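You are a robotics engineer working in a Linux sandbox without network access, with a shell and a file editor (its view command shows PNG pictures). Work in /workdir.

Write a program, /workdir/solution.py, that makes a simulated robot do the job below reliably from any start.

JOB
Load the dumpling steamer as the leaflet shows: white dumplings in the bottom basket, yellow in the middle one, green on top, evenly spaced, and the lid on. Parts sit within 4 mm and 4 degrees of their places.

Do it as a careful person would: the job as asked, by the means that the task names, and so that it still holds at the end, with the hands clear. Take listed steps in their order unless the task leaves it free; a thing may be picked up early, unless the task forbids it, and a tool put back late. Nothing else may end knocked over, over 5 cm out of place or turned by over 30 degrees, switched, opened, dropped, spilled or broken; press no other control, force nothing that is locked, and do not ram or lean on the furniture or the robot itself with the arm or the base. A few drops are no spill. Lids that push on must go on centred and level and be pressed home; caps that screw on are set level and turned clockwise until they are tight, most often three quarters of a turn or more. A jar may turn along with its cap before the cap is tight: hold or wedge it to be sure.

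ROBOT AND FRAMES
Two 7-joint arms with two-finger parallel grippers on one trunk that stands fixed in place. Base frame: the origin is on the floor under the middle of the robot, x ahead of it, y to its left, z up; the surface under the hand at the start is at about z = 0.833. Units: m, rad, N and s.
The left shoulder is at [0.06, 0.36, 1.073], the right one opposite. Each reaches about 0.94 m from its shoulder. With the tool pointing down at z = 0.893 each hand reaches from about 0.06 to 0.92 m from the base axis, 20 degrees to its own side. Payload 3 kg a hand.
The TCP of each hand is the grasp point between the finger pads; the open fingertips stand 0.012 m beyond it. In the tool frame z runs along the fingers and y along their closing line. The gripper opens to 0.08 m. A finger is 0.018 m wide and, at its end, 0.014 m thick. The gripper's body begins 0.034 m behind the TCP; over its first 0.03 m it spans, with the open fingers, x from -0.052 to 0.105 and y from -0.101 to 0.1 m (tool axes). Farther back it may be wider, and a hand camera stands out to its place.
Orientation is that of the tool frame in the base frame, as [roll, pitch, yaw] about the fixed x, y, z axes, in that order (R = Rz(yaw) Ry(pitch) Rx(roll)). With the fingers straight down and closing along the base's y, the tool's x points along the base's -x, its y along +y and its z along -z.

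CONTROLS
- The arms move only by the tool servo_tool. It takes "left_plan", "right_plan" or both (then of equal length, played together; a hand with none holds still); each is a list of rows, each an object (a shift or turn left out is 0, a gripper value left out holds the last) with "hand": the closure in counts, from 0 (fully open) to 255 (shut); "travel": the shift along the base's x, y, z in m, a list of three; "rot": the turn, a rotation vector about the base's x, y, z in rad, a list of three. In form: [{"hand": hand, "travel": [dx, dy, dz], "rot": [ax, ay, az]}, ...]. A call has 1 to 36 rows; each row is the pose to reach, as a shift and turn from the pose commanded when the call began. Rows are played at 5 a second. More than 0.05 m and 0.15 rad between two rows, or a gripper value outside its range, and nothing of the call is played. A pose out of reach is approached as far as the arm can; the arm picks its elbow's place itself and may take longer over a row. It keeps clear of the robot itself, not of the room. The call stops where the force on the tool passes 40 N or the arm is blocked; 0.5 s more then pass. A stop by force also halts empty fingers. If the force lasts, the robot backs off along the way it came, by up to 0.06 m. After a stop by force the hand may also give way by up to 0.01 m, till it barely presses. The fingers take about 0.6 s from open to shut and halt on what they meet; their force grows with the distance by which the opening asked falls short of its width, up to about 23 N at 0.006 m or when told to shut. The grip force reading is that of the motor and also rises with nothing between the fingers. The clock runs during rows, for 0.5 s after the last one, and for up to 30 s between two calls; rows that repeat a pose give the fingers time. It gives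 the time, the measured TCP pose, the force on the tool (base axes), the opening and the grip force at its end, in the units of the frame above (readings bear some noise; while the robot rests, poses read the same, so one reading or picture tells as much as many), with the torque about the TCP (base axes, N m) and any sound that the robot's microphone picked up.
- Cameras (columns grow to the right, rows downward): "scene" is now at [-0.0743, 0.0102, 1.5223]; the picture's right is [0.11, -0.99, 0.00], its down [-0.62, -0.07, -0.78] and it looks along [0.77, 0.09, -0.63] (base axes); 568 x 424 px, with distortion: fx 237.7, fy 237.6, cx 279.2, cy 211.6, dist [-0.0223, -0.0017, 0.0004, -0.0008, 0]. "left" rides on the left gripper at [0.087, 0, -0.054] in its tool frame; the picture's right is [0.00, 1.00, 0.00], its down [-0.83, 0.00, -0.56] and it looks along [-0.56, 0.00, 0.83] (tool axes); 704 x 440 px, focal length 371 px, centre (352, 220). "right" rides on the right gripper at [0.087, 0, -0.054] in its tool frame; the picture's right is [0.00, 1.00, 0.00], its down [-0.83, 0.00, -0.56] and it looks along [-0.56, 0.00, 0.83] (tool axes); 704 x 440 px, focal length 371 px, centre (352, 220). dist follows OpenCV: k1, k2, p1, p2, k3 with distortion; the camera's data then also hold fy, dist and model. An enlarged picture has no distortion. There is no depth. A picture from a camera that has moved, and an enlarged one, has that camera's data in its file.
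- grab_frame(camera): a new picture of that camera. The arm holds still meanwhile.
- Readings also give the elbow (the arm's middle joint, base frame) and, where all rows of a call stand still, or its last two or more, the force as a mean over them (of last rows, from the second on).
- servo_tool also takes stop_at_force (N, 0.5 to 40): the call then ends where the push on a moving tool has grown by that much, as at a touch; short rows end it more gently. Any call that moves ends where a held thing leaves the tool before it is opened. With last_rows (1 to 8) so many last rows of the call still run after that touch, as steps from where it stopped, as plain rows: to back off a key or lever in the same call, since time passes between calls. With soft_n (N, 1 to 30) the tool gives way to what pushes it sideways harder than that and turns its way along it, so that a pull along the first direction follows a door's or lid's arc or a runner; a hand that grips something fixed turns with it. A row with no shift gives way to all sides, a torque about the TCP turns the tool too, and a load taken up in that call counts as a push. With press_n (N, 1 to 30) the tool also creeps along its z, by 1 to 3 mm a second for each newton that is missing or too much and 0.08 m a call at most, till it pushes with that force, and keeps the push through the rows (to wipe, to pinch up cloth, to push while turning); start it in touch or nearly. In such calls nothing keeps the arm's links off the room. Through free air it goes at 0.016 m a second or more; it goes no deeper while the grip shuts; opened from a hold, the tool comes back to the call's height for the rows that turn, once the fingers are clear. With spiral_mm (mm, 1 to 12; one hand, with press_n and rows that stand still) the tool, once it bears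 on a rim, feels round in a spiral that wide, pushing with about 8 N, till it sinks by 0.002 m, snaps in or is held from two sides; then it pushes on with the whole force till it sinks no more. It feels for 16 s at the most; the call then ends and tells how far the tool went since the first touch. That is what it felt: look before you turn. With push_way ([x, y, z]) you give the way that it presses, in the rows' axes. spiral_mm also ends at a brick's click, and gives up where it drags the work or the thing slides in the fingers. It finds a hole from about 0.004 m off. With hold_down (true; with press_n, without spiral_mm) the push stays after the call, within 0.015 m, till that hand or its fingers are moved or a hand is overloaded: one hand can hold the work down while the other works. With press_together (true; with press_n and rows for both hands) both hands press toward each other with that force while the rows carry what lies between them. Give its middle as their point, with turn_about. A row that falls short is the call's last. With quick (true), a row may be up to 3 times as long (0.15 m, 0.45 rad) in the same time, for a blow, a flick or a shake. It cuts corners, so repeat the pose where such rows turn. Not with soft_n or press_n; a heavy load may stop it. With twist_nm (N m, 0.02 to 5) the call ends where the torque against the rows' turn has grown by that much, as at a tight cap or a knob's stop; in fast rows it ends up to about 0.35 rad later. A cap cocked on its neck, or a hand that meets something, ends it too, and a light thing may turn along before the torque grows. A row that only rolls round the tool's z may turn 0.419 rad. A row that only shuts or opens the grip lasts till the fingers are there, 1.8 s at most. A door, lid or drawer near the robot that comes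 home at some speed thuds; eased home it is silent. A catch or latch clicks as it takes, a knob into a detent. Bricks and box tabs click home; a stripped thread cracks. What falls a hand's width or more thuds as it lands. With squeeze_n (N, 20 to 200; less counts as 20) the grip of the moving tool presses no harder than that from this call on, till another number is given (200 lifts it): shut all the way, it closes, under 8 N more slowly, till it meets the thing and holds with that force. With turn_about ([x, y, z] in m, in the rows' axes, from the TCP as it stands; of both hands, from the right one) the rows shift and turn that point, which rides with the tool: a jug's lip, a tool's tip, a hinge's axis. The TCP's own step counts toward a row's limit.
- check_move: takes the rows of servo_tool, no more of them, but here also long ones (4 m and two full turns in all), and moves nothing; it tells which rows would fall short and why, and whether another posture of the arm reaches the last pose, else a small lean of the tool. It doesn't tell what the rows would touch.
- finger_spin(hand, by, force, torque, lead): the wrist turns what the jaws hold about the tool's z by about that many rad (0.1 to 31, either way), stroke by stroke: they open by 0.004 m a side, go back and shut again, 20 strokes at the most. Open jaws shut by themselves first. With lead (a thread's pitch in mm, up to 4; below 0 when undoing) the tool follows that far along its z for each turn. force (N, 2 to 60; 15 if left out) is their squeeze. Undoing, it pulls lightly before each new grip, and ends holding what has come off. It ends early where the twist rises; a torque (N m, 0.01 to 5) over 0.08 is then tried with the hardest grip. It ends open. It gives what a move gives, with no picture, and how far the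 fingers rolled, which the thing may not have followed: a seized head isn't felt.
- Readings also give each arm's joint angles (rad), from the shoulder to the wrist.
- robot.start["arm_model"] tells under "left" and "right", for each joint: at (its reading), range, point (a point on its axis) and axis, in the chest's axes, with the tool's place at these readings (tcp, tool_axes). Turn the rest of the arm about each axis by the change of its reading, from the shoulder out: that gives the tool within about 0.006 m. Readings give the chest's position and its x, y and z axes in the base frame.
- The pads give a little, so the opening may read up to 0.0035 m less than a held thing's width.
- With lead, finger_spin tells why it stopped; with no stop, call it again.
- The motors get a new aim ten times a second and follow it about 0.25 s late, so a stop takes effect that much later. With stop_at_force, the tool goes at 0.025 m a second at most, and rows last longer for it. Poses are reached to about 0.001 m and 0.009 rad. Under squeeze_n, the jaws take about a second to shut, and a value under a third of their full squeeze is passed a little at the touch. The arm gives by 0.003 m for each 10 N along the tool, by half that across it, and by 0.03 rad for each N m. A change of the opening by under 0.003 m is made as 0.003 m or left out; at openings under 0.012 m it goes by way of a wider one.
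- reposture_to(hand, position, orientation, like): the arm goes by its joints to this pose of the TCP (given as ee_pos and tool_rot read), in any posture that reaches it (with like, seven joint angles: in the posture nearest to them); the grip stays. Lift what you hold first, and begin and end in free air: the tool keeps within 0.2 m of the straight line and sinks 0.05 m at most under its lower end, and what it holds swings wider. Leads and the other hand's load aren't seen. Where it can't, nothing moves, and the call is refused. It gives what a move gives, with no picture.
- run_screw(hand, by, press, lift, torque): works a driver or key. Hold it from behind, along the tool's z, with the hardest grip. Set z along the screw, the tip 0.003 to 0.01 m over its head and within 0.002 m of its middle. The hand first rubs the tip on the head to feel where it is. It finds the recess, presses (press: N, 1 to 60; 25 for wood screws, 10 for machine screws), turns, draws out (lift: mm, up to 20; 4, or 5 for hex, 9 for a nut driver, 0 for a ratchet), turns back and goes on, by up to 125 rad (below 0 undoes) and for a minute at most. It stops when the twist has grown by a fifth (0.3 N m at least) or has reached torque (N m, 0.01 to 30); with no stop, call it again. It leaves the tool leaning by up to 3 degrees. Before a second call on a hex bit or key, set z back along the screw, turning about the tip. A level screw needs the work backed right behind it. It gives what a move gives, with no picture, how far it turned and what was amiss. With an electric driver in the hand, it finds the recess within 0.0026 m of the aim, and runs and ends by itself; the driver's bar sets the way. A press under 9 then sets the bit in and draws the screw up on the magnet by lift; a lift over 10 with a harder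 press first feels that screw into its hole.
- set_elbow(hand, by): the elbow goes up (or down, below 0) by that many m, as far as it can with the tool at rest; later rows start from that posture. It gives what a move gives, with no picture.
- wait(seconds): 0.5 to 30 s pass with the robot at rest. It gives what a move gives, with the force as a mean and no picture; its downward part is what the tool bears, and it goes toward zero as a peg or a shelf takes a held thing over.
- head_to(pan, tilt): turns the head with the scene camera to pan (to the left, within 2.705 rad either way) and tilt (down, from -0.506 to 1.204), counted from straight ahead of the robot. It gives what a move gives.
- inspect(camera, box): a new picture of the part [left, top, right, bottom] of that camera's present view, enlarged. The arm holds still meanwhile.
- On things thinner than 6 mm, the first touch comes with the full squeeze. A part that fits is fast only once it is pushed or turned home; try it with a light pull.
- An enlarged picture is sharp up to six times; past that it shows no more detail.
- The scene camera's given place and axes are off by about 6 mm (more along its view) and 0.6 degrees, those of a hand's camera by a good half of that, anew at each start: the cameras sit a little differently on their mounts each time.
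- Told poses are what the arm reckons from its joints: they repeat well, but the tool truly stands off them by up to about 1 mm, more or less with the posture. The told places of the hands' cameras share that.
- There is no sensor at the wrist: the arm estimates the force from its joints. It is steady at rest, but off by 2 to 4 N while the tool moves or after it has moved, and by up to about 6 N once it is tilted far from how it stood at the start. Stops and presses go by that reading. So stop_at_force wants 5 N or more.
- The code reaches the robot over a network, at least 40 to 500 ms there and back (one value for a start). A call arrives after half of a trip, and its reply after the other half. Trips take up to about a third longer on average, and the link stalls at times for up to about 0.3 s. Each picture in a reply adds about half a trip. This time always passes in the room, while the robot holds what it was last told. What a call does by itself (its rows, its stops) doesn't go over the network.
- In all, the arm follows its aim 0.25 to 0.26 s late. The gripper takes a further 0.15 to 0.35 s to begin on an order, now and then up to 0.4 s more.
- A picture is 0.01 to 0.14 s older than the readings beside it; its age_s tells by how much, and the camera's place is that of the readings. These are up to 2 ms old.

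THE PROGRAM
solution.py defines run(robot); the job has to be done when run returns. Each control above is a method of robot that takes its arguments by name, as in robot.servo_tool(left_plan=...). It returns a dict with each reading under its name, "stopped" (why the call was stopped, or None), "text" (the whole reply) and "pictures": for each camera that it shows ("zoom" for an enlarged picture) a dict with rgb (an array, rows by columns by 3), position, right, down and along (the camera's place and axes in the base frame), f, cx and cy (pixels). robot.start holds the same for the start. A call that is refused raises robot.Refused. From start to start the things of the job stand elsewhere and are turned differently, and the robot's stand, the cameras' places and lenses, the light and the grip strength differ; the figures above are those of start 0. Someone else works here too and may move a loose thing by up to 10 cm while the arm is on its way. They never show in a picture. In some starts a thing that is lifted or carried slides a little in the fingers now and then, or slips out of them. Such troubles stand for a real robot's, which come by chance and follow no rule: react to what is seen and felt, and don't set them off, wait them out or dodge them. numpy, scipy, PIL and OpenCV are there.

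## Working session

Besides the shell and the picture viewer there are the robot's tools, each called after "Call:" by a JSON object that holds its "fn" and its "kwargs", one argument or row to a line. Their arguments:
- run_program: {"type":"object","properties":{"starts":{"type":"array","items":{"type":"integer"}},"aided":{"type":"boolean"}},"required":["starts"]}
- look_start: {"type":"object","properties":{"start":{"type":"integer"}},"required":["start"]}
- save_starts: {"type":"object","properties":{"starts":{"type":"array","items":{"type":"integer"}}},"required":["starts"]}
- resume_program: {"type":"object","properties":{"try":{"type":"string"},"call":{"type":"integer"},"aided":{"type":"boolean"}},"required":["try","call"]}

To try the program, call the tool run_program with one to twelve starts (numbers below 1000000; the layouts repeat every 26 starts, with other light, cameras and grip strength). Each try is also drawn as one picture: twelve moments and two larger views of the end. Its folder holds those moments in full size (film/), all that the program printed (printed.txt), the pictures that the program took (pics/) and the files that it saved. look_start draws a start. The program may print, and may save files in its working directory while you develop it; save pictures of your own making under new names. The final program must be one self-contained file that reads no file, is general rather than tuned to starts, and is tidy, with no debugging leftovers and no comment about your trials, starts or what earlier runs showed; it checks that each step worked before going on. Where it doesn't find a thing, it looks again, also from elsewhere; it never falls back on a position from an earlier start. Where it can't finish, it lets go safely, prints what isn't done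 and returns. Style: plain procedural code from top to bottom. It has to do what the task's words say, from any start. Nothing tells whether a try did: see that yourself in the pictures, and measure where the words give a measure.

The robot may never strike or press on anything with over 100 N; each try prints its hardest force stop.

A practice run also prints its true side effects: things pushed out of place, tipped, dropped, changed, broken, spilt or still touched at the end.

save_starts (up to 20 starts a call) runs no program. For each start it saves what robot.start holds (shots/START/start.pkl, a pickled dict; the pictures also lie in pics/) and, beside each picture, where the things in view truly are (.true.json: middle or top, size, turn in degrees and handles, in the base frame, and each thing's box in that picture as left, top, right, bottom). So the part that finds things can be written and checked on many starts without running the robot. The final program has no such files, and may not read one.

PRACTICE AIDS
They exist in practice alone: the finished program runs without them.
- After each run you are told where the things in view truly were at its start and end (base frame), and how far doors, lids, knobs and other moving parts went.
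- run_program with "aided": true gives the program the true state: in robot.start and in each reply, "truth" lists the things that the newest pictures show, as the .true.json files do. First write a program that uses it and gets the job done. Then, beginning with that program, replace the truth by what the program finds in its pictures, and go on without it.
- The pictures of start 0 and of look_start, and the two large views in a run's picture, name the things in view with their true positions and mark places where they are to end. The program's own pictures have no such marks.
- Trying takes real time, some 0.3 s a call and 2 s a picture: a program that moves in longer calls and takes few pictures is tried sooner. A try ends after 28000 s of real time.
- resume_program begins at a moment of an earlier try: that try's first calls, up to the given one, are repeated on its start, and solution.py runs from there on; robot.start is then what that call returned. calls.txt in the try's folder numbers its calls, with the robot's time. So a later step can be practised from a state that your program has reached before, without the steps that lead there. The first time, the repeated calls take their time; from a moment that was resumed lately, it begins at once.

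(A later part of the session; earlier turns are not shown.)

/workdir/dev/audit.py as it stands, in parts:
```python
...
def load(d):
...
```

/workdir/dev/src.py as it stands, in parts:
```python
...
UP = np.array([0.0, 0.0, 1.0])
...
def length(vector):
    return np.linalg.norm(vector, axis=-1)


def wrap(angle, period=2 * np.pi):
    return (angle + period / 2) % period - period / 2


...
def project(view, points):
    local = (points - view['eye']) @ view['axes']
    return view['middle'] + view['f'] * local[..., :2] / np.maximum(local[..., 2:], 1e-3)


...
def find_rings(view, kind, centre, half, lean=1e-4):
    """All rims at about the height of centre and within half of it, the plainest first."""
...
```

View /tmp/m.png

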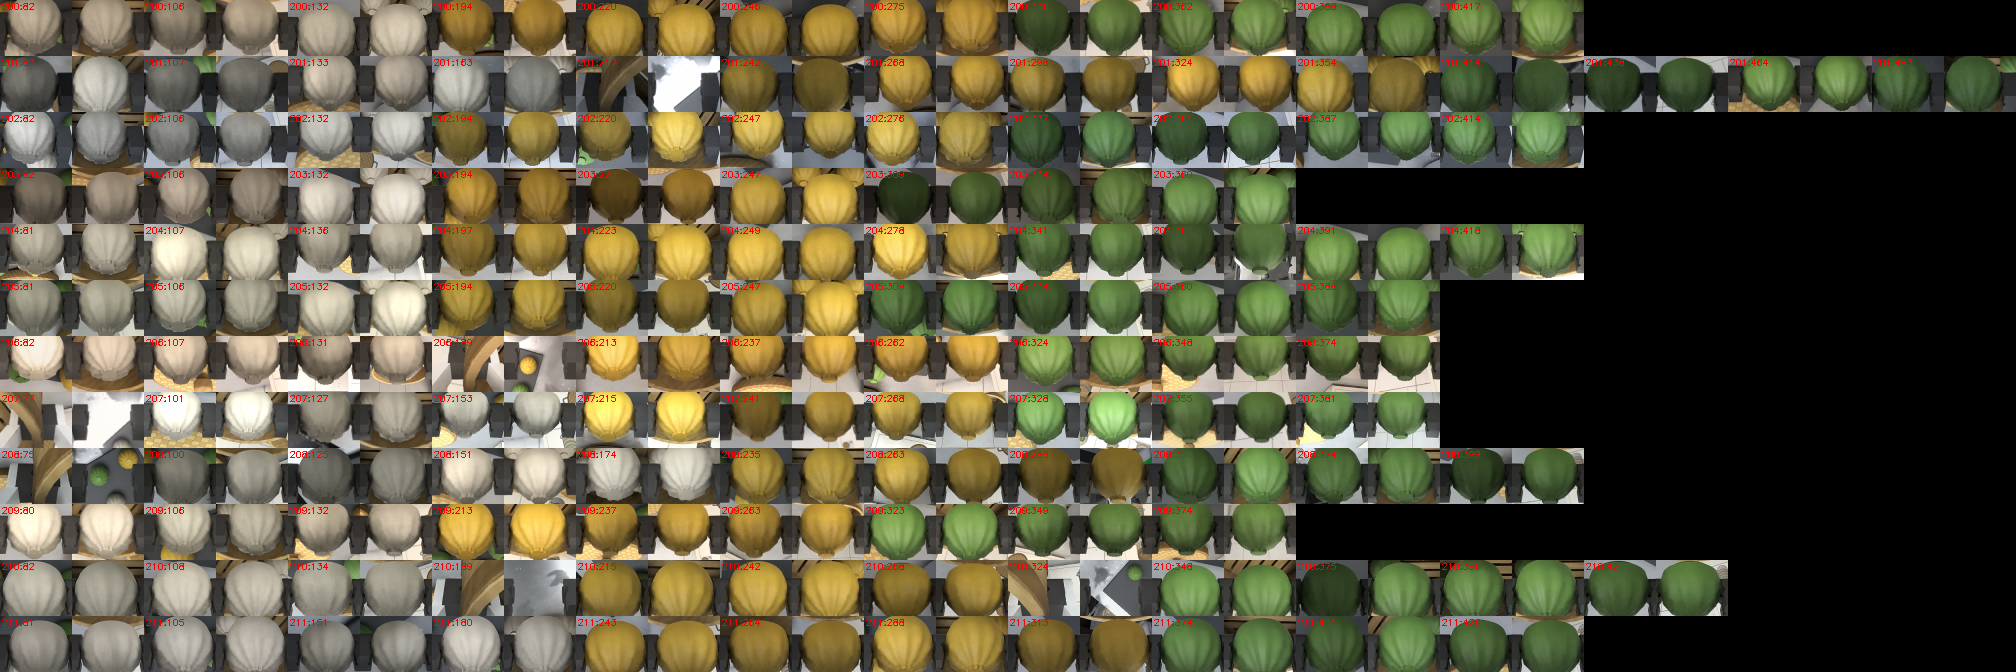

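```bash
cd /workdir; export OMP_NUM_THREADS=1 OPENBLAS_NUM_THREADS=1; cat > dev/t62.py <<'E'
import re,glob,sys,numpy as np
np.set_printoptions(precision=1,suppress=True,linewidth=200)
rows=[]
for f in sorted(sum([glob.glob('/workdir/runs/%s*/log.txt'%a) for a in sys.argv[1:]],[])):
    L=open(f).read().split('\n'); seen=[]; potT=None
    for l in L:
        m=re.search(r"= .?.?<(pot|basket|lid) \[([^\]]*)\] lean ([\d.]+) sup ([\d.]+) grain ([-\d.]+)> \[err \[([^\]]*)\] yaw ([-\d.]+)",l)
        if m:
            c=np.array(m[2].split(),float)*1e3; e=np.array(m[6].split(),float); lev=int(round((c[2]-903)/47))
            o=dict(kind=m[1],c=c,t=c-e,lean=float(m[3]),g=float(m[5]),yaw=float(m[7]),lev=lev)
            if lev==0 and potT is None: potT=o['t']; pot=c.copy(); potg=o['g']; st={0:o}
            if lev in st and (lev==max(st)) and not st[lev].get('bad'):
                pot[:2]+=(c-st[lev]['c'])[:2]
                for k in st: st[k]['c']=st[k]['c']+np.r_[(c-st[lev]['c'])[:2],0] if k!=lev else st[k]['c']
            st[lev]=o
        if '< seated' in l:
            lev=max(st); top,below=st[lev],st[lev-1]; seat=below['c'][:2]+(pot-below['c'])[:2].clip(-.7,.7); n=np.linalg.norm
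            w=lambda a:(a+45)%90-45
            rows.append((f.split('/')[-2],lev,'True' in l,n(top['c'][:2]-seat),n((top['c']-pot)[:2]),n((top['t']-potT)[:2]),n((top['t']-below['t'])[:2]),w(top['g']-potg),w(top['yaw']),top['lean'],n((top['c']-pot-top['t']+potT)[:2])))
            top['bad']='True' not in l
for r in rows:
    if not r[2] or r[5]>2: print(r[0],r[1],r[2],'seat %.1f pot %.1f | true pot %.1f below %.1f | grain %.1f true %.0f lean %.1f'%r[3:10])
A=np.array([r[3:] for r in rows]); print(len(rows),'false',sum(not r[2] for r in rows)); print('q50',np.median(abs(A),0),'\nq95',np.quantile(abs(A),.95,axis=0),'\nmax',abs(A).max(0))
E
python dev/t62.py 032 036
cat > dev/t63.py <<'E'
import sys
sys.path.insert(0,'/workdir/dev')
from audit import *
d=sys.argv[1]; V=load(d); pot=np.array(eval(sys.argv[2])+(0.903,)); out=[]
for v in V:
    for k,(kind,z) in enumerate((('pot',0),('basket',.049),('basket',.098),('basket',.147),('lid',.165))):
        top=pot+z*UP
        if v['open']>0.027 and 0.19<length(v['eye']-top)<0.23 and length(project(v,top)-project(v,v['eye']+v['R']@[-np.sin(.43),0,np.cos(.43)]))<25:
            r=find_rings(v,kind,top,0.02,0.05)[:1]
            if r and r[0]['support']>.7: out.append((v['n'],v['hand'][0],k,((r[0]['centre']-top)*1e3).round(1),np.degrees(wrap(r[0]['grain'] or 0,np.pi/2)).round(1)))
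print(d[-3:])
for k in map(int,sys.argv[3]):
    print('  ',k,[(o[0],o[1],*o[3].tolist(),float(o[4])) for o in out if o[2]==k][:3])
E
(echo "runs/038_start201 0.81,0.115 12"; echo "runs/038_start202 0.76,0.065 34"; echo "runs/038_start206 0.76,-0.035 12"; echo "runs/038_start207 0.76,0.015 01"; echo "runs/038_start208 0.76,0.065 01";  echo "runs/038_start209 0.76,0.015 12";  echo "runs/038_start210 0.76,0.015 123") | xargs -P2 -L1 python dev/t63.py
```

```text
032_start32 2 False seat 2.0 pot 1.5 | true pot 1.4 below 2.2 | grain -0.3 true 0 lean 0.4
032_start39 1 False seat 2.0 pot 2.0 | true pot 2.2 below 2.2 | grain 1.3 true 1 lean 0.3
032_start46 1 False seat 2.5 pot 2.5 | true pot 2.2 below 2.2 | grain -1.4 true -1 lean 0.8
032_start47 1 False seat 0.3 pot 0.3 | true pot 0.0 below 0.0 | grain -1.9 true -2 lean 0.3
032_start47 3 True seat 1.4 pot 1.3 | true pot 3.0 below 3.6 | grain 0.1 true 0 lean 0.5
032_start49 1 False seat 1.9 pot 1.9 | true pot 2.2 below 2.2 | grain -0.4 true -1 lean 0.3
032_start51 3 False seat 1.6 pot 1.3 | true pot 2.0 below 3.0 | grain 1.9 true 2 lean 0.5
036_start108 4 True seat 0.6 pot 0.6 | true pot 2.2 below 2.0 | grain 0.0 true 1 lean 0.6
036_start133 4 True seat 1.2 pot 1.2 | true pot 2.2 below 2.2 | grain -0.2 true 0 lean 0.2
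036_start159 1 False seat 1.9 pot 1.9 | true pot 1.4 below 1.4 | grain 0.6 true 0 lean 0.7
036_start39 4 False seat 0.7 pot 1.6 | true pot 1.0 below 0.0 | grain -2.5 true -2 lean 0.1
80 false 8
q50 [1.  1.1 1.  1.  0.4 0.  0.4 0.6] 
q95 [1.9 1.9 2.2 2.2 1.4 1.  0.8 1.5] 
max [2.5 2.5 3.  3.6 2.5 2.  1.1 1.7]
202
   3 [(363, 'l', 0.1, 1.5, 0.1, -1.6), (394, 'l', -0.0, 1.6, 0.0, -1.7), (419, 'l', 0.1, 1.6, 0.3, -1.5)]
   4 [(508, 'r', -0.3, 1.4, -0.9, -3.8), (528, 'r', -0.8, -1.8, -0.8, -0.4)]
201
   1 [(84, 'l', -0.3, -2.7, -0.4, 0.2), (119, 'l', -0.2, -2.7, -0.3, -0.2), (147, 'l', -0.7, -2.7, -0.3, 0.1)]
   2 [(243, 'l', 0.5, -4.1, -0.2, -1.3), (264, 'l', -0.7, -3.0, -0.3, -0.6), (295, 'l', -0.8, -3.1, -0.4, -0.7)]
206
   1 [(83, 'r', -1.3, -0.1, -0.4, 0.6), (115, 'r', -0.8, -0.3, -0.2, 0.6), (144, 'r', -1.1, -0.3, -0.2, 0.5)]
   2 [(207, 'l', -3.1, -0.8, 0.2, 1.8), (230, 'r', -0.6, -0.4, -0.1, -0.0), (260, 'r', -0.2, -0.4, -0.6, -0.2)]
207
   0 [(12, 'l', -1.6, -1.0, 0.7, 0.0), (14, 'l', -1.8, -1.0, 1.0, 0.0)]
   1 [(84, 'l', -2.9, -1.6, -0.2, 0.8), (106, 'l', -0.5, -1.9, -0.5, 1.7), (139, 'r', -0.1, 0.2, -1.4, 1.4)]
208
   0 [(12, 'l', 0.5, 2.1, 0.4, 0.0), (14, 'l', 0.5, 1.4, 0.6, 0.0)]
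   1 [(80, 'l', 0.4, 0.5, 0.2, 0.1), (102, 'l', 1.0, 0.3, -0.1, -1.0), (137, 'l', 0.9, 0.4, -0.0, -0.8)]
209
   1 [(82, 'l', -0.3, -1.9, -0.7, 0.9), (116, 'r', 0.0, -0.1, -1.0, 0.4), (145, 'l', -0.1, -1.6, -0.5, 0.7)]
   2 [(212, 'l', -0.1, -1.0, -0.9, -2.5), (233, 'l', -1.1, -1.5, -0.9, 0.8), (263, 'r', -0.7, 0.0, -1.0, 0.4)]
210
   1 [(118, 'l', -0.2, -1.5, -0.3, -1.0), (148, 'r', -0.1, 0.8, -1.0, -0.7), (177, 'l', -0.6, -2.0, -0.4, -0.8)]
   2 [(295, 'r', 0.1, 0.4, -1.3, -1.4), (324, 'r', -0.1, 0.4, -1.2, -1.2)]
   3 [(408, 'r', 1.0, 0.8, -1.1, 1.0), (494, 'r', 0.9, 0.9, -1.0, 1.0)]
```

```bash
cd /workdir; grep "= .\?.\?<pot\|= <basket\|= <lid\|seated\|> carry_part\|TRUTH\|> look_at_stack.*\(basket\|lid\)\|sight_ring\|held_part\|= \[.*\]$" runs/032_start47/log.txt | cut -c1-200 | awk 'NR<6 || /TRUTH/==0' | sed 's/ \+/ /g' | tail -62 | head -48
```

```text
 1 0.0 = [-0.6 2.1 -7.5 0. 0. -8.8]
 2 0.0 = [-0.8 -2.1 -7.9 0. 0. 4.8]
 12 17.0 = ['<pot [0.76 0.0655 0.903 ] lean 0.0 sup 0.96 grain 0.0> [err [-0. 0.5 0. ] yaw 0.0 tilt 0]'] 0.0
 24 48.5 = [-1.0272 -2.3839 -7.7736 -3.0472 2.4384 4.8 ]
 32 68.0 = [-0.4039 2.0569 -7.48 -0.4634 -2.1081 -8.8 ]
 38 76.9 > look_at_stack left basket
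 41 83.1 = <pot [0.7596 0.0662 0.903 ] lean 0.0 sup 0.96 grain 0.0> [err [-0.4 1.2 0. ] yaw 0.0 tilt 0] 
 41 83.1 > carry_part PLAN left <basket [0.6646 0.2305 0.8885] lean 0.0 sup 1.00 grain 90.1> [err [-0.4 0.5 -0.5] yaw -90.0 tilt 0] pick -55/0 put 35/0
 45 92.5 < sight_ring [ 0.0002 -0.0004 -0. ] cpu 0.1
 48 97.5 < sight_ring [0.0001 0.0003 0. ] cpu 0.1
 56 111.1 < held_part ([ 0.0004 -0.069 -0.0133], [-0. 0. -1.]) cpu 0.6
 60 118.4 > look_at_stack left basket
 63 125.4 = <basket [0.7598 0.066 0.9521] lean 0.3 sup 0.99 grain -1.9> [err [-0.2 1. 0.1] yaw -2.0 tilt 0] 
 63 125.4 < seated False cpu 0.0
 63 125.4 > carry_part PLAN left <basket [0.7598 0.066 0.9521] lean 0.3 sup 0.99 grain -1.9> [err [-0.2 1. 0.1] yaw -2.0 tilt 0] pick -30/0 put -28/0
 67 131.9 < sight_ring [-0.0004 0.0003 -0. ] cpu 0.1
 75 141.9 < held_part ([ 0.0001 0.069 -0.0133], [-0. 0. -1.]) cpu 0.6
 79 149.4 > look_at_stack left basket
 82 154.5 = <basket [0.7583 0.066 0.9518] lean 0.4 sup 0.99 grain 0.9> [err [ 0.3 1. -0.2] yaw 1.0 tilt 0] 
 82 154.5 < seated True cpu 0.0
111 215.5 = <basket [0.7581 0.0661 0.952 ] lean 0.4 sup 0.99 grain 0.9> [err [0.1 1.1 0. ] yaw 1.0 tilt 0] 
136 252.7 = <basket [0.7585 0.066 0.952 ] lean 0.4 sup 0.99 grain 0.9> [err [0.5 1. 0. ] yaw 1.0 tilt 0] 
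162 298.0 = <basket [0.7581 0.0653 0.952 ] lean 0.4 sup 0.99 grain 0.9> [err [0.1 0.3 0. ] yaw 1.0 tilt 0] 
169 318.3 > look_at_stack left basket
173 328.9 = <basket [0.7583 0.0662 0.952 ] lean 0.4 sup 0.99 grain 0.9> [err [0.3 1.2 0. ] yaw 1.0 tilt 0] 
173 328.9 > carry_part PLAN left <basket [0.8396 0.2309 0.8884] lean 0.0 sup 1.00 grain -55.2> [err [-0.4 0.9 -0.6] yaw -55.0 tilt 0] pick -75/0 put -20/0
177 336.6 < sight_ring [-0.0002 -0. -0. ] cpu 0.1
180 340.6 < sight_ring [0.0004 0.0003 0. ] cpu 0.1
188 354.1 < held_part ([ 0.0002 0.069 -0.0139], [-0. 0. -1.]) cpu 0.6
192 361.2 > look_at_stack left basket
195 366.6 = <basket [0.7586 0.0661 1.0005] lean 0.6 sup 0.99 grain 0.7> [err [ 0.6 1.1 -0.5] yaw 1.0 tilt 0] 
195 366.6 < seated True cpu 0.0
225 427.0 = <basket [0.7584 0.0662 1.001 ] lean 0.6 sup 0.99 grain 0.7> [err [0.4 1.2 0. ] yaw 1.0 tilt 0] 
250 476.2 = <basket [0.7582 0.0662 1.001 ] lean 0.6 sup 0.99 grain 0.7> [err [0.2 1.2 0. ] yaw 1.0 tilt 0] 
277 525.2 = <basket [0.758 0.0654 1.001 ] lean 0.6 sup 0.99 grain 0.7> [err [-0. 0.4 0. ] yaw 1.0 tilt 0] 
284 541.7 > look_at_stack left basket
288 551.7 = <basket [0.7585 0.0658 1.001 ] lean 0.6 sup 0.99 grain 0.7> [err [0.5 0.8 0. ] yaw 1.0 tilt 0] 
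288 551.7 > carry_part PLAN left <basket [0.7585 0.3914 0.8885] lean 0.0 sup 1.00 grain -19.8> [err [ 0.5 0.4 -0.5] yaw -20.0 tilt 0] pick -35/0 put -15/0
292 559.8 < sight_ring [-0.0001 0.0003 -0. ] cpu 0.1
295 563.8 < sight_ring [-0.0009 -0.0002 0. ] cpu 0.1
303 578.7 < held_part ([ 0.0003 -0.069 -0.0129], [-0. 0. -1.]) cpu 0.7
307 586.3 > look_at_stack left basket
310 592.0 = <basket [0.7597 0.0674 1.0499] lean 0.4 sup 1.00 grain -0.5> [err [-0.3 0.4 -0.1] yaw -1.0 tilt 0] 
310 592.0 < seated True cpu 0.0
340 648.7 = <basket [0.7596 0.0675 1.05 ] lean 0.4 sup 1.00 grain -0.5> [err [-0.4 0.5 0. ] yaw -1.0 tilt 0] 
365 695.6 = <basket [0.7596 0.0676 1.05 ] lean 0.4 sup 1.00 grain -0.5> [err [-0.4 0.6 0. ] yaw -1.0 tilt 0] 
392 745.9 = <basket [0.7593 0.0676 1.05 ] lean 0.4 sup 1.00 grain -0.5> [err [-0.7 0.6 0. ] yaw -1.0 tilt 0] 
400 768.1 > look_at_stack right lid
```

```bash
cd /workdir; for s in 032_start47 036_start108 036_start133; do grep "= <basket\|= <lid\|seated\|> carry_part\|> look_at_stack.*\(basket\|lid\)\|sight_ring\|held_part\|servo" runs/$s/log.txt | cut -c1-200 | sed 's/ \+/ /g' | tac | sed -n '1,/> look_at_stack.*lid/p' | tac | grep -v "0.44 " | head -6;  grep "= <basket\|sight_ring\|held_part\|> carry_part" runs/$s/log.txt | sed 's/ \+/ /g' | tail -5 | cut -c1-190; echo; done; grep -h "= <lid" runs/03[26]*/log.txt | sed 's/.*lean/lean/'
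```

```text
422 804.5 > look_at_stack right lid
423 805.4 . servo right 1 [0.755 0.0653 1.171 ] -174/-50 open 41.9 ff 0.1 F [-2.5 -1.6 1. ] 
424 808.0 . servo right 5 [0.6888 0.0929 1.1731] 160/-34 open 41.9 ff 0.1 F [-2.1 0.5 -2.3] 
425 808.0 = <lid [0.7594 0.0674 1.0674] lean 0.5 sup 1.00 grain 0.1> [err [-0.6 -0.6 -1.6] yaw 90.0 tilt 0] 
425 808.0 < seated True cpu 0.0
426 815.3 . servo right 26 [ 0.4404 -0.5996 1.1729] -0/-0 open 41.9 ff 0.1 F [-2.6 0.8 -1. ] 
403 772.8 = <basket [0.7591 0.0669 1.05 ] lean 0.4 sup 1.00 grain -0.5> [err [-0.9 -0.1 0. ] yaw -1.0 tilt 0] 
403 772.8 > carry_part PLAN right <lid [ 0.9518 -0.1362 0.8579] lean 0.0 sup 1.00 grain 3.6> [err [-0.2 -0.2 -1.1] yaw 94.0 tilt 0] pick -170/-50 put -174/-50
407 777.6 < sight_ring [ 0.0005 0.0002 -0. ] cpu 0.1
410 781.8 < sight_ring [ 0.0005 -0.0006 0. ] cpu 0.1
418 797.1 < held_part ([-0.009 0. 0.0138], [ 0.766 0. -0.6428]) cpu 0.5

426 845.9 > look_at_stack right lid
427 847.1 . servo right 1 [0.7547 0.1657 1.1721] -159/-37 open 41.8 ff 0.0 F [ 1. -1.1 -2.4] 
428 848.7 . servo right 4 [0.6831 0.1656 1.1725] 180/-35 open 41.8 ff 0.0 F [ 2.8 0.4 -1. ] 
429 848.7 = <lid [0.7582 0.167 1.0681] lean 0.6 sup 1.00 grain 1.0> [err [-0.8 0. -0.9] yaw -89.0 tilt 0] 
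429 848.7 < seated True cpu 0.0
430 855.3 . servo right 26 [ 0.4728 -0.4979 1.1702] 24/-4 open 41.8 ff 0.1 F [-0.1 -0.1 0.1] 
407 811.5 = <basket [0.7588 0.166 1.05 ] lean 0.4 sup 0.99 grain 0.4> [err [-0.2 1. 0. ] yaw 0.0 tilt 0] 
407 811.5 > carry_part PLAN right <lid [ 0.8837 -0.0601 0.8583] lean 0.0 sup 1.00 grain 0.6> [err [-0.3 0.9 -0.7] yaw -89.0 tilt 0] pick -160/-37 put -160/-37
411 816.2 < sight_ring [-0. -0.0001 -0. ] cpu 0.1
414 820.9 < sight_ring [ 0.0002 0.0001 -0. ] cpu 0.1
422 837.2 < held_part ([-0.0073 0. 0.0151], [ 0.6018 0. -0.7986]) cpu 0.4

424 785.6 > look_at_stack right lid
425 786.6 . servo right 1 [0.7553 0.1602 1.1721] -134/-50 open 42.1 ff 0.1 F [-0.8 -0.5 1.6] 
426 789.0 . servo right 8 [0.6837 0.1649 1.1716] 180/-34 open 42.1 ff 0.1 F [0.2 0.4 0.2] 
427 789.0 = <lid [0.758 0.1634 1.0682] lean 0.2 sup 1.00 grain -0.4> [err [-0. -0.6 -0.8] yaw 0.0 tilt 0] 
427 789.0 < seated True cpu 0.0
428 795.3 . servo right 26 [ 0.4725 -0.4984 1.1711] 24/-4 open 42.1 ff 0.0 F [-2. -0.2 3.3] 
405 752.1 = <basket [0.7595 0.1647 1.05 ] lean 0.4 sup 0.98 grain -1.0> [err [-0.5 -0.3 0. ] yaw -1.0 tilt 0] 
405 752.1 > carry_part PLAN right <lid [ 0.9491 -0.1567 0.8584] lean 0.0 sup 1.00 grain 28.4> [err [ 0.1 -0.7 -0.6] yaw -62.0 tilt 0] pick 165/-50 put -134/-50
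409 757.2 < sight_ring [-0.0003 0.0002 -0. ] cpu 0.1
412 762.2 < sight_ring [ 0.0003 0.0005 -0. ] cpu 0.1
420 778.5 < held_part ([-0.0091 0. 0.0141], [ 0.766 0. -0.6428]) cpu 0.4

lean 0.3 sup 1.00 grain 0.3> [err [ 0.5  0.  -0.5] yaw -180.0 tilt 0] 
lean 0.1 sup 1.00 grain 0.7> [err [ 0.4 -1.2 -1.4] yaw -89.0 tilt 0] 
lean 0.2 sup 1.00 grain 0.8> [err [ 0.3 -0.8 -0.7] yaw -179.0 tilt 0] 
lean 0.2 sup 1.00 grain 0.3> [err [-0.2  1.7 -0.2] yaw -180.0 tilt 0] 
lean 0.4 sup 1.00 grain 0.3> [err [-0.6  0.9 -1. ] yaw 0.0 tilt 0] 
lean 0.5 sup 1.00 grain 0.1> [err [-0.6 -0.6 -1.6] yaw 90.0 tilt 0] 
lean 0.1 sup 1.00 grain 0.1> [err [-0.3  0.6 -0.9] yaw 0.0 tilt 0] 
lean 0.6 sup 1.00 grain 0.5> [err [ 0.1  0.4 -2. ] yaw -180.0 tilt 0] 
lean 0.3 sup 1.00 grain 0.1> [err [-0.8  1.9 -1.8] yaw 90.0 tilt 0] 
lean 0.6 sup 1.00 grain 1.0> [err [-0.8  0.  -0.9] yaw -89.0 tilt 0] 
lean 0.4 sup 1.00 grain -0.2> [err [ 0.2 -0.2 -1. ] yaw 180.0 tilt 0] 
lean 0.6 sup 1.00 grain 0.0> [err [ 0.2 -0.3 -0.1] yaw 90.0 tilt 0] 
lean 0.2 sup 1.00 grain -0.4> [err [-0.  -0.6 -0.8] yaw 0.0 tilt 0] 
lean 0.3 sup 1.00 grain 0.2> [err [-0.2 -0.  -1.3] yaw -180.0 tilt 0] 
lean 0.4 sup 1.00 grain -0.1> [err [ 0.2  1.1 -1. ] yaw -1.0 tilt 0] 
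lean 0.3 sup 1.00 grain 0.1> [err [ 0.5 -0.5 -1.8] yaw -90.0 tilt 0] 
lean 0.3 sup 1.00 grain -0.4> [err [-0.6  0.5 -0.9] yaw 179.0 tilt 0] 
lean 0.1 sup 1.00 grain -2.3> [err [ 0.2 -0.4 -0.3] yaw 178.0 tilt 0] 
lean 0.2 sup 1.00 grain 0.1> [err [-0.1 -0.1 -0.5] yaw -180.0 tilt 0] 
```

Call:
{"fn": "run_program", "kwargs": {
  "starts": [212,213,214,215,216,217,218,219,220,221,222,223]
}}

```text
start 212: the program ran to its end; ended at 766 s after 438 calls; force stops 0; side effects: none; picture: runs/039_start212/film.png
truly, at the start (base frame, m): bamboo basket middle [0.665, 0.33, 0.861], turned -90.0 degrees; white dumpling middle [0.596, 0.034, 0.852], turned 170.0 degrees; white dumpling middle [0.701, -0.048, 0.855], turned -50.0 degrees; white dumpling middle [0.767, -0.114, 0.855], turned -10.0 degrees; bamboo basket middle [0.862, 0.335, 0.861], turned -69.0 degrees; yellow dumpling middle [0.625, -0.045, 0.855], turned 22.0 degrees; yellow dumpling middle [0.701, -0.114, 0.855], turned -50.0 degrees; yellow dumpling middle [0.766, 0.018, 0.855], turned -10.0 degrees; bamboo basket middle [0.781, 0.484, 0.861], turned -16.0 degrees; green dumpling middle [0.635, -0.115, 0.855], turned -90.0 degrees; green dumpling middle [0.7, 0.018, 0.855], turned -50.0 degrees; green dumpling middle [0.767, -0.048, 0.855], turned -10.0 degrees; bamboo lid middle [0.884, -0.06, 0.854], turned -89.0 degrees; steamer pot middle [0.76, 0.165, 0.868], turned 0.0 degrees; dumpling board middle [0.701, -0.048, 0.837], turned -90.0 degrees
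truly, at the end (base frame, m): bamboo basket middle [0.759, 0.165, 0.924], turned 0.0 degrees; bamboo basket middle [0.759, 0.165, 0.973], turned 0.0 degrees; yellow dumpling middle [0.789, 0.147, 0.97], turned -45.0 degrees; yellow dumpling middle [0.73, 0.147, 0.97], turned 145.0 degrees; bamboo basket middle [0.76, 0.165, 1.022], turned 0.0 degrees; green dumpling middle [0.76, 0.199, 1.019], turned -140.0 degrees; green dumpling middle [0.73, 0.147, 1.019], turned 46.0 degrees; green dumpling middle [0.788, 0.147, 1.019], turned -5.0 degrees; bamboo lid middle [0.759, 0.165, 1.064], turned -89.0 degrees
truly, parts that move: middle fridge door turns from 0 (shut) to 105 (open) degrees: 0 at the start, 0 to 0 on the way, 0 at the end
The steamer is loaded.

start 213: the program ran to its end; ended at 797 s after 416 calls; force stops 0; side effects: none; picture: runs/039_start213/film.png
truly, at the start (base frame, m): bamboo basket middle [0.665, 0.33, 0.861], turned -90.0 degrees; white dumpling middle [0.612, 0.01, 0.855], turned -83.0 degrees; white dumpling middle [0.686, -0.048, 0.855], turned -43.0 degrees; white dumpling middle [0.76, -0.105, 0.855], turned -3.0 degrees; bamboo basket middle [0.84, 0.33, 0.861], turned -55.0 degrees; yellow dumpling middle [0.62, -0.056, 0.855], turned -83.0 degrees; yellow dumpling middle [0.694, -0.113, 0.855], turned -43.0 degrees; yellow dumpling middle [0.744, 0.026, 0.855], turned -3.0 degrees; bamboo basket middle [0.801, 0.49, 0.861], turned -20.0 degrees; green dumpling middle [0.629, -0.121, 0.855], turned -83.0 degrees; green dumpling middle [0.678, 0.018, 0.855], turned -43.0 degrees; green dumpling middle [0.752, -0.04, 0.855], turned -3.0 degrees; bamboo lid middle [0.905, -0.101, 0.854], turned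 -69.0 degrees; steamer pot middle [0.76, 0.165, 0.868], turned 0.0 degrees; dumpling board middle [0.686, -0.048, 0.837], turned -83.0 degrees
truly, at the end (base frame, m): bamboo basket middle [0.76, 0.165, 0.924], turned 0.0 degrees; bamboo basket middle [0.759, 0.165, 0.973], turned 1.0 degrees; yellow dumpling middle [0.789, 0.148, 0.97], turned -38.0 degrees; yellow dumpling middle [0.731, 0.147, 0.97], turned 167.0 degrees; bamboo basket middle [0.759, 0.164, 1.022], turned 1.0 degrees; green dumpling middle [0.729, 0.146, 1.019], turned -13.0 degrees; green dumpling middle [0.758, 0.198, 1.019], turned -68.0 degrees; green dumpling middle [0.788, 0.148, 1.019], turned -3.0 degrees; bamboo lid middle [0.759, 0.164, 1.064], turned -90.0 degrees
truly, parts that move: middle fridge door turns from 0 (shut) to 105 (open) degrees: 0 at the start, 0 to 0 on the way, 0 at the end
The steamer is loaded.

start 214: the program ran to its end; ended at 778 s after 419 calls; force stops 0; side effects: none; picture: runs/039_start214/film.png
truly, at the start (base frame, m): bamboo basket middle [0.665, 0.13, 0.861], turned -90.0 degrees; white dumpling middle [0.676, -0.174, 0.855], turned -93.0 degrees; white dumpling middle [0.738, -0.244, 0.855], turned -53.0 degrees; white dumpling middle [0.816, -0.33, 0.855], turned 49.0 degrees; bamboo basket middle [0.867, 0.13, 0.861], turned -59.0 degrees; yellow dumpling middle [0.673, -0.24, 0.855], turned -93.0 degrees; yellow dumpling middle [0.735, -0.31, 0.855], turned -53.0 degrees; yellow dumpling middle [0.808, -0.181, 0.855], turned -13.0 degrees; bamboo basket middle [0.759, 0.282, 0.861], turned -18.0 degrees; green dumpling middle [0.669, -0.306, 0.855], turned -93.0 degrees; green dumpling middle [0.742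, -0.178, 0.855], turned -53.0 degrees; green dumpling middle [0.804, -0.247, 0.855], turned -13.0 degrees; bamboo lid middle [0.977, -0.294, 0.854], turned -89.0 degrees; steamer pot middle [0.76, -0.035, 0.868], turned 0.0 degrees
truly, at the end (base frame, m): bamboo basket middle [0.76, -0.035, 0.924], turned 0.0 degrees; white dumpling middle [0.789, -0.051, 0.921], turned 19.0 degrees; bamboo basket middle [0.761, -0.034, 0.973], turned -1.0 degrees; yellow dumpling middle [0.731, -0.053, 0.97], turned -72.0 degrees; yellow dumpling middle [0.79, -0.052, 0.97], turned -88.0 degrees; yellow dumpling middle [0.762, -0.002, 0.97], turned 18.0 degrees; bamboo basket middle [0.761, -0.035, 1.022], turned 0.0 degrees; green dumpling middle [0.761, -0.003, 1.019], turned -13.0 degrees; green dumpling middle [0.79, -0.052, 1.019], turned -123.0 degrees; green dumpling middle [0.732, -0.053, 1.019], turned 7.0 degrees; bamboo lid middle [0.761, -0.036, 1.064], turned -90.0 degrees
The steamer is loaded.

start 215: the program ran to its end; ended at 988 s after 457 calls; force stops 0; side effects: none; picture: runs/039_start215/film.png
truly, at the start (base frame, m): bamboo basket middle [0.665, 0.18, 0.861], turned -90.0 degrees; white dumpling middle [0.611, -0.135, 0.855], turned -90.0 degrees; white dumpling middle [0.677, -0.201, 0.855], turned -50.0 degrees; white dumpling middle [0.763, -0.291, 0.855], turned 50.0 degrees; bamboo basket middle [0.84, 0.18, 0.861], turned -55.0 degrees; yellow dumpling middle [0.611, -0.201, 0.855], turned -90.0 degrees; yellow dumpling middle [0.677, -0.267, 0.855], turned -50.0 degrees; yellow dumpling middle [0.743, -0.134, 0.855], turned -10.0 degrees; bamboo basket middle [0.752, 0.333, 0.861], turned -20.0 degrees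; green dumpling middle [0.611, -0.267, 0.855], turned -90.0 degrees; green dumpling middle [0.677, -0.135, 0.855], turned -50.0 degrees; green dumpling middle [0.743, -0.2, 0.855], turned -10.0 degrees; bamboo lid middle [0.907, -0.246, 0.854], turned -104.0 degrees; steamer pot middle [0.76, 0.015, 0.868], turned 0.0 degrees; dumpling board middle [0.677, -0.201, 0.837], turned -90.0 degrees
truly, at the end (base frame, m): bamboo basket middle [0.76, 0.015, 0.924], turned 0.0 degrees; bamboo basket middle [0.76, 0.015, 0.973], turned 0.0 degrees; yellow dumpling middle [0.759, 0.048, 0.97], turned 0.0 degrees; yellow dumpling middle [0.789, -0.001, 0.97], turned -70.0 degrees; bamboo basket middle [0.759, 0.016, 1.022], turned 1.0 degrees; green dumpling middle [0.788, 0.0, 1.019], turned -70.0 degrees; green dumpling middle [0.759, 0.05, 1.019], turned 30.0 degrees; green dumpling middle [0.73, -0.002, 1.019], turned 6.0 degrees; bamboo lid middle [0.759, 0.016, 1.064], turned -90.0 degrees
truly, parts that move: middle fridge door turns from 0 (shut) to 105 (open) degrees: 0 at the start, 0 to 0 on the way, 0 at the end
The steamer is loaded.

start 216: the program ran to its end; ended at 882 s after 424 calls; force stops 0; side effects: none; picture: runs/039_start216/film.png
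truly, at the start (base frame, m): bamboo basket middle [0.665, 0.18, 0.861], turned -90.0 degrees; white dumpling middle [0.632, -0.162, 0.855], turned -99.0 degrees; white dumpling middle [0.688, -0.237, 0.855], turned -59.0 degrees; white dumpling middle [0.743, -0.312, 0.855], turned -19.0 degrees; bamboo basket middle [0.84, 0.18, 0.861], turned -55.0 degrees; yellow dumpling middle [0.622, -0.227, 0.855], turned -99.0 degrees; yellow dumpling middle [0.678, -0.302, 0.855], turned -59.0 degrees; yellow dumpling middle [0.763, -0.182, 0.855], turned -19.0 degrees; bamboo basket middle [0.752, 0.333, 0.861], turned -20.0 degrees; green dumpling middle [0.612, -0.292, 0.855], turned -99.0 degrees; green dumpling middle [0.698, -0.172, 0.855], turned -59.0 degrees; green dumpling middle [0.753, -0.247, 0.855], turned -19.0 degrees; bamboo lid middle [0.903, -0.223, 0.854], turned -78.0 degrees; steamer pot middle [0.76, 0.015, 0.868], turned 0.0 degrees; dumpling board middle [0.688, -0.237, 0.837], turned -99.0 degrees
truly, at the end (base frame, m): bamboo basket middle [0.76, 0.014, 0.924], turned 1.0 degrees; bamboo basket middle [0.759, 0.014, 0.973], turned 0.0 degrees; bamboo basket middle [0.761, 0.015, 1.022], turned 1.0 degrees; bamboo lid middle [0.76, 0.015, 1.064], turned -90.0 degrees
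truly, parts that move: middle fridge door turns from 0 (shut) to 105 (open) degrees: 0 at the start, 0 to 0 on the way, 0 at the end
The steamer is loaded.

start 217: the program ran to its end; ended at 975 s after 542 calls; force stops 0; side effects: none; picture: runs/039_start217/film.png
truly, at the start (base frame, m): bamboo basket middle [0.651, 0.253, 0.861], turned -94.0 degrees; white dumpling middle [0.631, -0.068, 0.855], turned -101.0 degrees; white dumpling middle [0.683, -0.146, 0.855], turned -61.0 degrees; white dumpling middle [0.735, -0.223, 0.855], turned -21.0 degrees; bamboo basket middle [0.872, 0.236, 0.861], turned -9.0 degrees; yellow dumpling middle [0.618, -0.133, 0.855], turned -101.0 degrees; yellow dumpling middle [0.67, -0.21, 0.855], turned -61.0 degrees; yellow dumpling middle [0.761, -0.093, 0.855], turned -21.0 degrees; bamboo basket middle [0.742, 0.423, 0.861], turned -2.0 degrees; green dumpling middle [0.606, -0.198, 0.855], turned -101.0 degrees; green dumpling middle [0.696, -0.081, 0.855], turned -61.0 degrees; green dumpling middle [0.748, -0.158, 0.855], turned -21.0 degrees; bamboo lid middle [0.898, -0.257, 0.854], turned 13.0 degrees; steamer pot middle [0.76, 0.065, 0.868], turned 0.0 degrees; dumpling board middle [0.683, -0.146, 0.837], turned -101.0 degrees
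truly, at the end (base frame, m): bamboo basket middle [0.76, 0.065, 0.924], turned 0.0 degrees; bamboo basket middle [0.76, 0.065, 0.973], turned -1.0 degrees; yellow dumpling middle [0.76, 0.099, 0.97], turned -146.0 degrees; yellow dumpling middle [0.789, 0.047, 0.97], turned -41.0 degrees; bamboo basket middle [0.759, 0.066, 1.022], turned 0.0 degrees; green dumpling middle [0.788, 0.049, 1.019], turned -86.0 degrees; green dumpling middle [0.759, 0.1, 1.019], turned -177.0 degrees; green dumpling middle [0.731, 0.049, 1.019], turned 58.0 degrees; bamboo lid middle [0.759, 0.068, 1.064], turned 1.0 degrees
The steamer is loaded.

start 218: the program ran to its end; ended at 805 s after 422 calls; force stops 0; side effects: none; picture: runs/039_start218/film.png
truly, at the start (base frame, m): bamboo basket middle [0.665, 0.23, 0.861], turned -90.0 degrees; white dumpling middle [0.615, -0.062, 0.855], turned -95.0 degrees; white dumpling middle [0.675, -0.134, 0.855], turned -55.0 degrees; white dumpling middle [0.735, -0.205, 0.855], turned -15.0 degrees; bamboo basket middle [0.84, 0.23, 0.861], turned -55.0 degrees; yellow dumpling middle [0.609, -0.128, 0.855], turned -95.0 degrees; yellow dumpling middle [0.669, -0.199, 0.855], turned -55.0 degrees; yellow dumpling middle [0.747, -0.074, 0.855], turned -15.0 degrees; bamboo basket middle [0.754, 0.386, 0.861], turned -22.0 degrees; green dumpling middle [0.603, -0.193, 0.855], turned -95.0 degrees; green dumpling middle [0.681, -0.068, 0.855], turned -55.0 degrees; green dumpling middle [0.741, -0.14, 0.855], turned -15.0 degrees; bamboo lid middle [0.889, -0.151, 0.854], turned -105.0 degrees; dumpling board middle [0.675, -0.134, 0.837], turned -95.0 degrees; steamer pot middle [0.76, 0.065, 0.868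], turned 0.0 degrees
truly, at the end (base frame, m): bamboo basket middle [0.758, 0.065, 0.924], turned -1.0 degrees; white dumpling middle [0.788, 0.048, 0.921], turned -44.0 degrees; bamboo basket middle [0.759, 0.065, 0.973], turned 0.0 degrees; yellow dumpling middle [0.759, 0.099, 0.97], turned -145.0 degrees; yellow dumpling middle [0.788, 0.047, 0.97], turned -36.0 degrees; bamboo basket middle [0.759, 0.066, 1.022], turned -1.0 degrees; green dumpling middle [0.759, 0.1, 1.019], turned -70.0 degrees; green dumpling middle [0.729, 0.048, 1.019], turned 50.0 degrees; green dumpling middle [0.788, 0.048, 1.019], turned -10.0 degrees; bamboo lid middle [0.76, 0.066, 1.064], turned -89.0 degrees
truly, parts that move: middle fridge door turns from 0 (shut) to 105 (open) degrees: 0 at the start, 0 to 0 on the way, 0 at the end
The steamer is loaded.

start 219: the program ran to its end; ended at 735 s after 438 calls; force stops 0; side effects: none; picture: runs/039_start219/film.png
truly, at the start (base frame, m): bamboo basket middle [0.665, 0.13, 0.861], turned -90.0 degrees; white dumpling middle [0.615, -0.193, 0.855], turned -94.0 degrees; white dumpling middle [0.676, -0.263, 0.855], turned -54.0 degrees; white dumpling middle [0.759, -0.377, 0.851], turned 70.0 degrees; bamboo basket middle [0.84, 0.13, 0.861], turned -55.0 degrees; yellow dumpling middle [0.61, -0.258, 0.855], turned -94.0 degrees; yellow dumpling middle [0.671, -0.329, 0.855], turned -54.0 degrees; yellow dumpling middle [0.746, -0.202, 0.855], turned -14.0 degrees; bamboo basket middle [0.789, 0.282, 0.861], turned -15.0 degrees; green dumpling middle [0.605, -0.324, 0.855], turned -94.0 degrees; green dumpling middle [0.681, -0.197, 0.855], turned -54.0 degrees; green dumpling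 middle [0.742, -0.268, 0.855], turned -14.0 degrees; bamboo lid middle [0.899, -0.266, 0.854], turned 123.0 degrees; dumpling board middle [0.676, -0.263, 0.837], turned -94.0 degrees; steamer pot middle [0.76, -0.035, 0.868], turned 0.0 degrees
truly, at the end (base frame, m): bamboo basket middle [0.759, -0.034, 0.924], turned 0.0 degrees; white dumpling middle [0.788, -0.05, 0.921], turned -44.0 degrees; bamboo basket middle [0.76, -0.035, 0.973], turned 0.0 degrees; yellow dumpling middle [0.73, -0.052, 0.97], turned -75.0 degrees; yellow dumpling middle [0.789, -0.051, 0.97], turned -104.0 degrees; yellow dumpling middle [0.759, 0.0, 0.97], turned 45.0 degrees; bamboo basket middle [0.759, -0.033, 1.022], turned 0.0 degrees; green dumpling middle [0.759, 0.001, 1.019], turned 16.0 degrees; green dumpling middle [0.729, -0.051, 1.019], turned 9.0 degrees; bamboo lid middle [0.759, -0.033, 1.064], turned 180.0 degrees
truly, parts that move: middle fridge door turns from 0 (shut) to 105 (open) degrees: 0 at the start, 0 to 0 on the way, 0 at the end
The steamer is loaded.

start 220: the program ran to its end; ended at 827 s after 451 calls; force stops 0; side effects: none; picture: runs/039_start220/film.png
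truly, at the start (base frame, m): bamboo basket middle [0.665, 0.23, 0.861], turned -90.0 degrees; white dumpling middle [0.591, -0.071, 0.855], turned 111.0 degrees; white dumpling middle [0.678, -0.147, 0.855], turned -47.0 degrees; white dumpling middle [0.747, -0.209, 0.855], turned -7.0 degrees; bamboo basket middle [0.84, 0.23, 0.861], turned -55.0 degrees; yellow dumpling middle [0.612, -0.15, 0.855], turned -87.0 degrees; yellow dumpling middle [0.681, -0.213, 0.855], turned -47.0 degrees; yellow dumpling middle [0.741, -0.078, 0.855], turned -7.0 degrees; bamboo basket middle [0.732, 0.388, 0.861], turned -21.0 degrees; green dumpling middle [0.615, -0.216, 0.855], turned -87.0 degrees; green dumpling middle [0.675, -0.081, 0.855], turned -47.0 degrees; green dumpling middle [0.744, -0.143, 0.855], turned -7.0 degrees; bamboo lid middle [0.897, -0.153, 0.854], turned -15.0 degrees; steamer pot middle [0.76, 0.065, 0.868], turned 0.0 degrees; dumpling board middle [0.678, -0.147, 0.837], turned -87.0 degrees
truly, at the end (base frame, m): bamboo basket middle [0.759, 0.065, 0.924], turned -1.0 degrees; bamboo basket middle [0.76, 0.065, 0.973], turned 0.0 degrees; bamboo basket middle [0.761, 0.066, 1.022], turned 0.0 degrees; bamboo lid middle [0.76, 0.065, 1.064], turned 0.0 degrees
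truly, parts that move: middle fridge door turns from 0 (shut) to 105 (open) degrees: 0 at the start, 0 to 0 on the way, 0 at the end
The steamer is loaded.

start 221: the program ran to its end; ended at 839 s after 436 calls; force stops 0; side effects: none; picture: runs/039_start221/film.png
truly, at the start (base frame, m): bamboo basket middle [0.665, 0.18, 0.861], turned -90.0 degrees; white dumpling middle [0.693, -0.162, 0.855], turned -117.0 degrees; white dumpling middle [0.722, -0.251, 0.855], turned -77.0 degrees; white dumpling middle [0.751, -0.34, 0.855], turned -37.0 degrees; bamboo basket middle [0.84, 0.18, 0.861], turned -55.0 degrees; yellow dumpling middle [0.66, -0.209, 0.855], turned 37.0 degrees; yellow dumpling middle [0.692, -0.31, 0.855], turned -77.0 degrees; yellow dumpling middle [0.81, -0.211, 0.855], turned -31.0 degrees; bamboo basket middle [0.744, 0.336, 0.861], turned -21.0 degrees; green dumpling middle [0.633, -0.28, 0.855], turned -117.0 degrees; green dumpling middle [0.752, -0.192, 0.855], turned -77.0 degrees; green dumpling middle [0.781, -0.281, 0.855], turned -37.0 degrees; bamboo lid middle [0.946, -0.252, 0.854], turned -176.0 degrees; steamer pot middle [0.76, 0.015, 0.868], turned 0.0 degrees; dumpling board middle [0.722, -0.251, 0.837], turned -117.0 degrees
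truly, at the end (base frame, m): bamboo basket middle [0.759, 0.016, 0.924], turned 1.0 degrees; white dumpling middle [0.789, -0.002, 0.921], turned -82.0 degrees; bamboo basket middle [0.761, 0.016, 0.973], turned 1.0 degrees; yellow dumpling middle [0.791, -0.001, 0.97], turned 52.0 degrees; yellow dumpling middle [0.76, 0.049, 0.97], turned 4.0 degrees; yellow dumpling middle [0.731, -0.001, 0.97], turned -10.0 degrees; bamboo basket middle [0.761, 0.015, 1.022], turned 0.0 degrees; green dumpling middle [0.76, 0.049, 1.019], turned -12.0 degrees; green dumpling middle [0.789, -0.002, 1.019], turned -62.0 degrees; bamboo lid middle [0.76, 0.015, 1.064], turned 180.0 degrees
truly, parts that move: middle fridge door turns from 0 (shut) to 105 (open) degrees: 0 at the start, 0 to 0 on the way, 0 at the end
The steamer is loaded.

start 222: the program ran to its end; ended at 764 s after 427 calls; force stops 0; side effects: none; picture: runs/039_start222/film.png
truly, at the start (base frame, m): bamboo basket middle [0.665, 0.23, 0.861], turned -90.0 degrees; white dumpling middle [0.585, -0.045, 0.851], turned 9.0 degrees; white dumpling middle [0.686, -0.142, 0.855], turned -55.0 degrees; white dumpling middle [0.775, -0.295, 0.847], turned -60.0 degrees; bamboo basket middle [0.84, 0.23, 0.861], turned -55.0 degrees; yellow dumpling middle [0.62, -0.137, 0.855], turned -95.0 degrees; yellow dumpling middle [0.68, -0.208, 0.855], turned -55.0 degrees; yellow dumpling middle [0.757, -0.082, 0.855], turned -15.0 degrees; bamboo basket middle [0.752, 0.383, 0.861], turned -20.0 degrees; green dumpling middle [0.615, -0.203, 0.855], turned -95.0 degrees; green dumpling middle [0.691, -0.077, 0.855], turned -55.0 degrees; green dumpling middle [0.751, -0.148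, 0.855], turned -15.0 degrees; bamboo lid middle [0.964, -0.213, 0.854], turned 129.0 degrees; steamer pot middle [0.76, 0.065, 0.868], turned 0.0 degrees; dumpling board middle [0.686, -0.142, 0.837], turned -95.0 degrees
truly, at the end (base frame, m): bamboo basket middle [0.758, 0.064, 0.924], turned 1.0 degrees; bamboo basket middle [0.757, 0.064, 0.973], turned 1.0 degrees; yellow dumpling middle [0.788, 0.047, 0.97], turned -84.0 degrees; yellow dumpling middle [0.759, 0.099, 0.97], turned 81.0 degrees; yellow dumpling middle [0.728, 0.047, 0.97], turned -34.0 degrees; bamboo basket middle [0.758, 0.064, 1.022], turned 0.0 degrees; green dumpling middle [0.788, 0.047, 1.019], turned -79.0 degrees; green dumpling middle [0.759, 0.1, 1.019], turned 6.0 degrees; green dumpling middle [0.729, 0.046, 1.019], turned 1.0 degrees; bamboo lid middle [0.759, 0.065, 1.064], turned 90.0 degrees
truly, parts that move: middle fridge door turns from 0 (shut) to 105 (open) degrees: 0 at the start, 0 to 0 on the way, 0 at the end
The steamer is loaded.

start 223: the program ran to its end; ended at 790 s after 423 calls; force stops 0; side effects: none; picture: runs/039_start223/film.png
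truly, at the start (base frame, m): bamboo basket middle [0.665, 0.23, 0.861], turned -90.0 degrees; white dumpling middle [0.617, -0.059, 0.855], turned -89.0 degrees; white dumpling middle [0.683, -0.124, 0.855], turned -49.0 degrees; white dumpling middle [0.75, -0.189, 0.855], turned -9.0 degrees; bamboo basket middle [0.84, 0.23, 0.861], turned -55.0 degrees; yellow dumpling middle [0.617, -0.125, 0.855], turned -89.0 degrees; yellow dumpling middle [0.684, -0.19, 0.855], turned -49.0 degrees; yellow dumpling middle [0.749, -0.057, 0.855], turned -9.0 degrees; bamboo basket middle [0.766, 0.386, 0.861], turned -20.0 degrees; green dumpling middle [0.618, -0.191, 0.855], turned -89.0 degrees; green dumpling middle [0.683, -0.058, 0.855], turned -49.0 degrees; green dumpling middle [0.749, -0.123, 0.855], turned -9.0 degrees; bamboo lid middle [0.893, -0.204, 0.854], turned 105.0 degrees; steamer pot middle [0.76, 0.065, 0.868], turned 0.0 degrees; dumpling board middle [0.683, -0.124, 0.837], turned -89.0 degrees
truly, at the end (base frame, m): bamboo basket middle [0.76, 0.065, 0.924], turned 0.0 degrees; bamboo basket middle [0.759, 0.065, 0.973], turned 0.0 degrees; yellow dumpling middle [0.759, 0.099, 0.97], turned -140.0 degrees; yellow dumpling middle [0.788, 0.049, 0.97], turned -90.0 degrees; bamboo basket middle [0.76, 0.065, 1.022], turned 0.0 degrees; green dumpling middle [0.731, 0.05, 1.019], turned 165.0 degrees; green dumpling middle [0.761, 0.101, 1.019], turned -59.0 degrees; green dumpling middle [0.789, 0.049, 1.019], turned 11.0 degrees; bamboo lid middle [0.761, 0.067, 1.064], turned 90.0 degrees
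The steamer is loaded.
```

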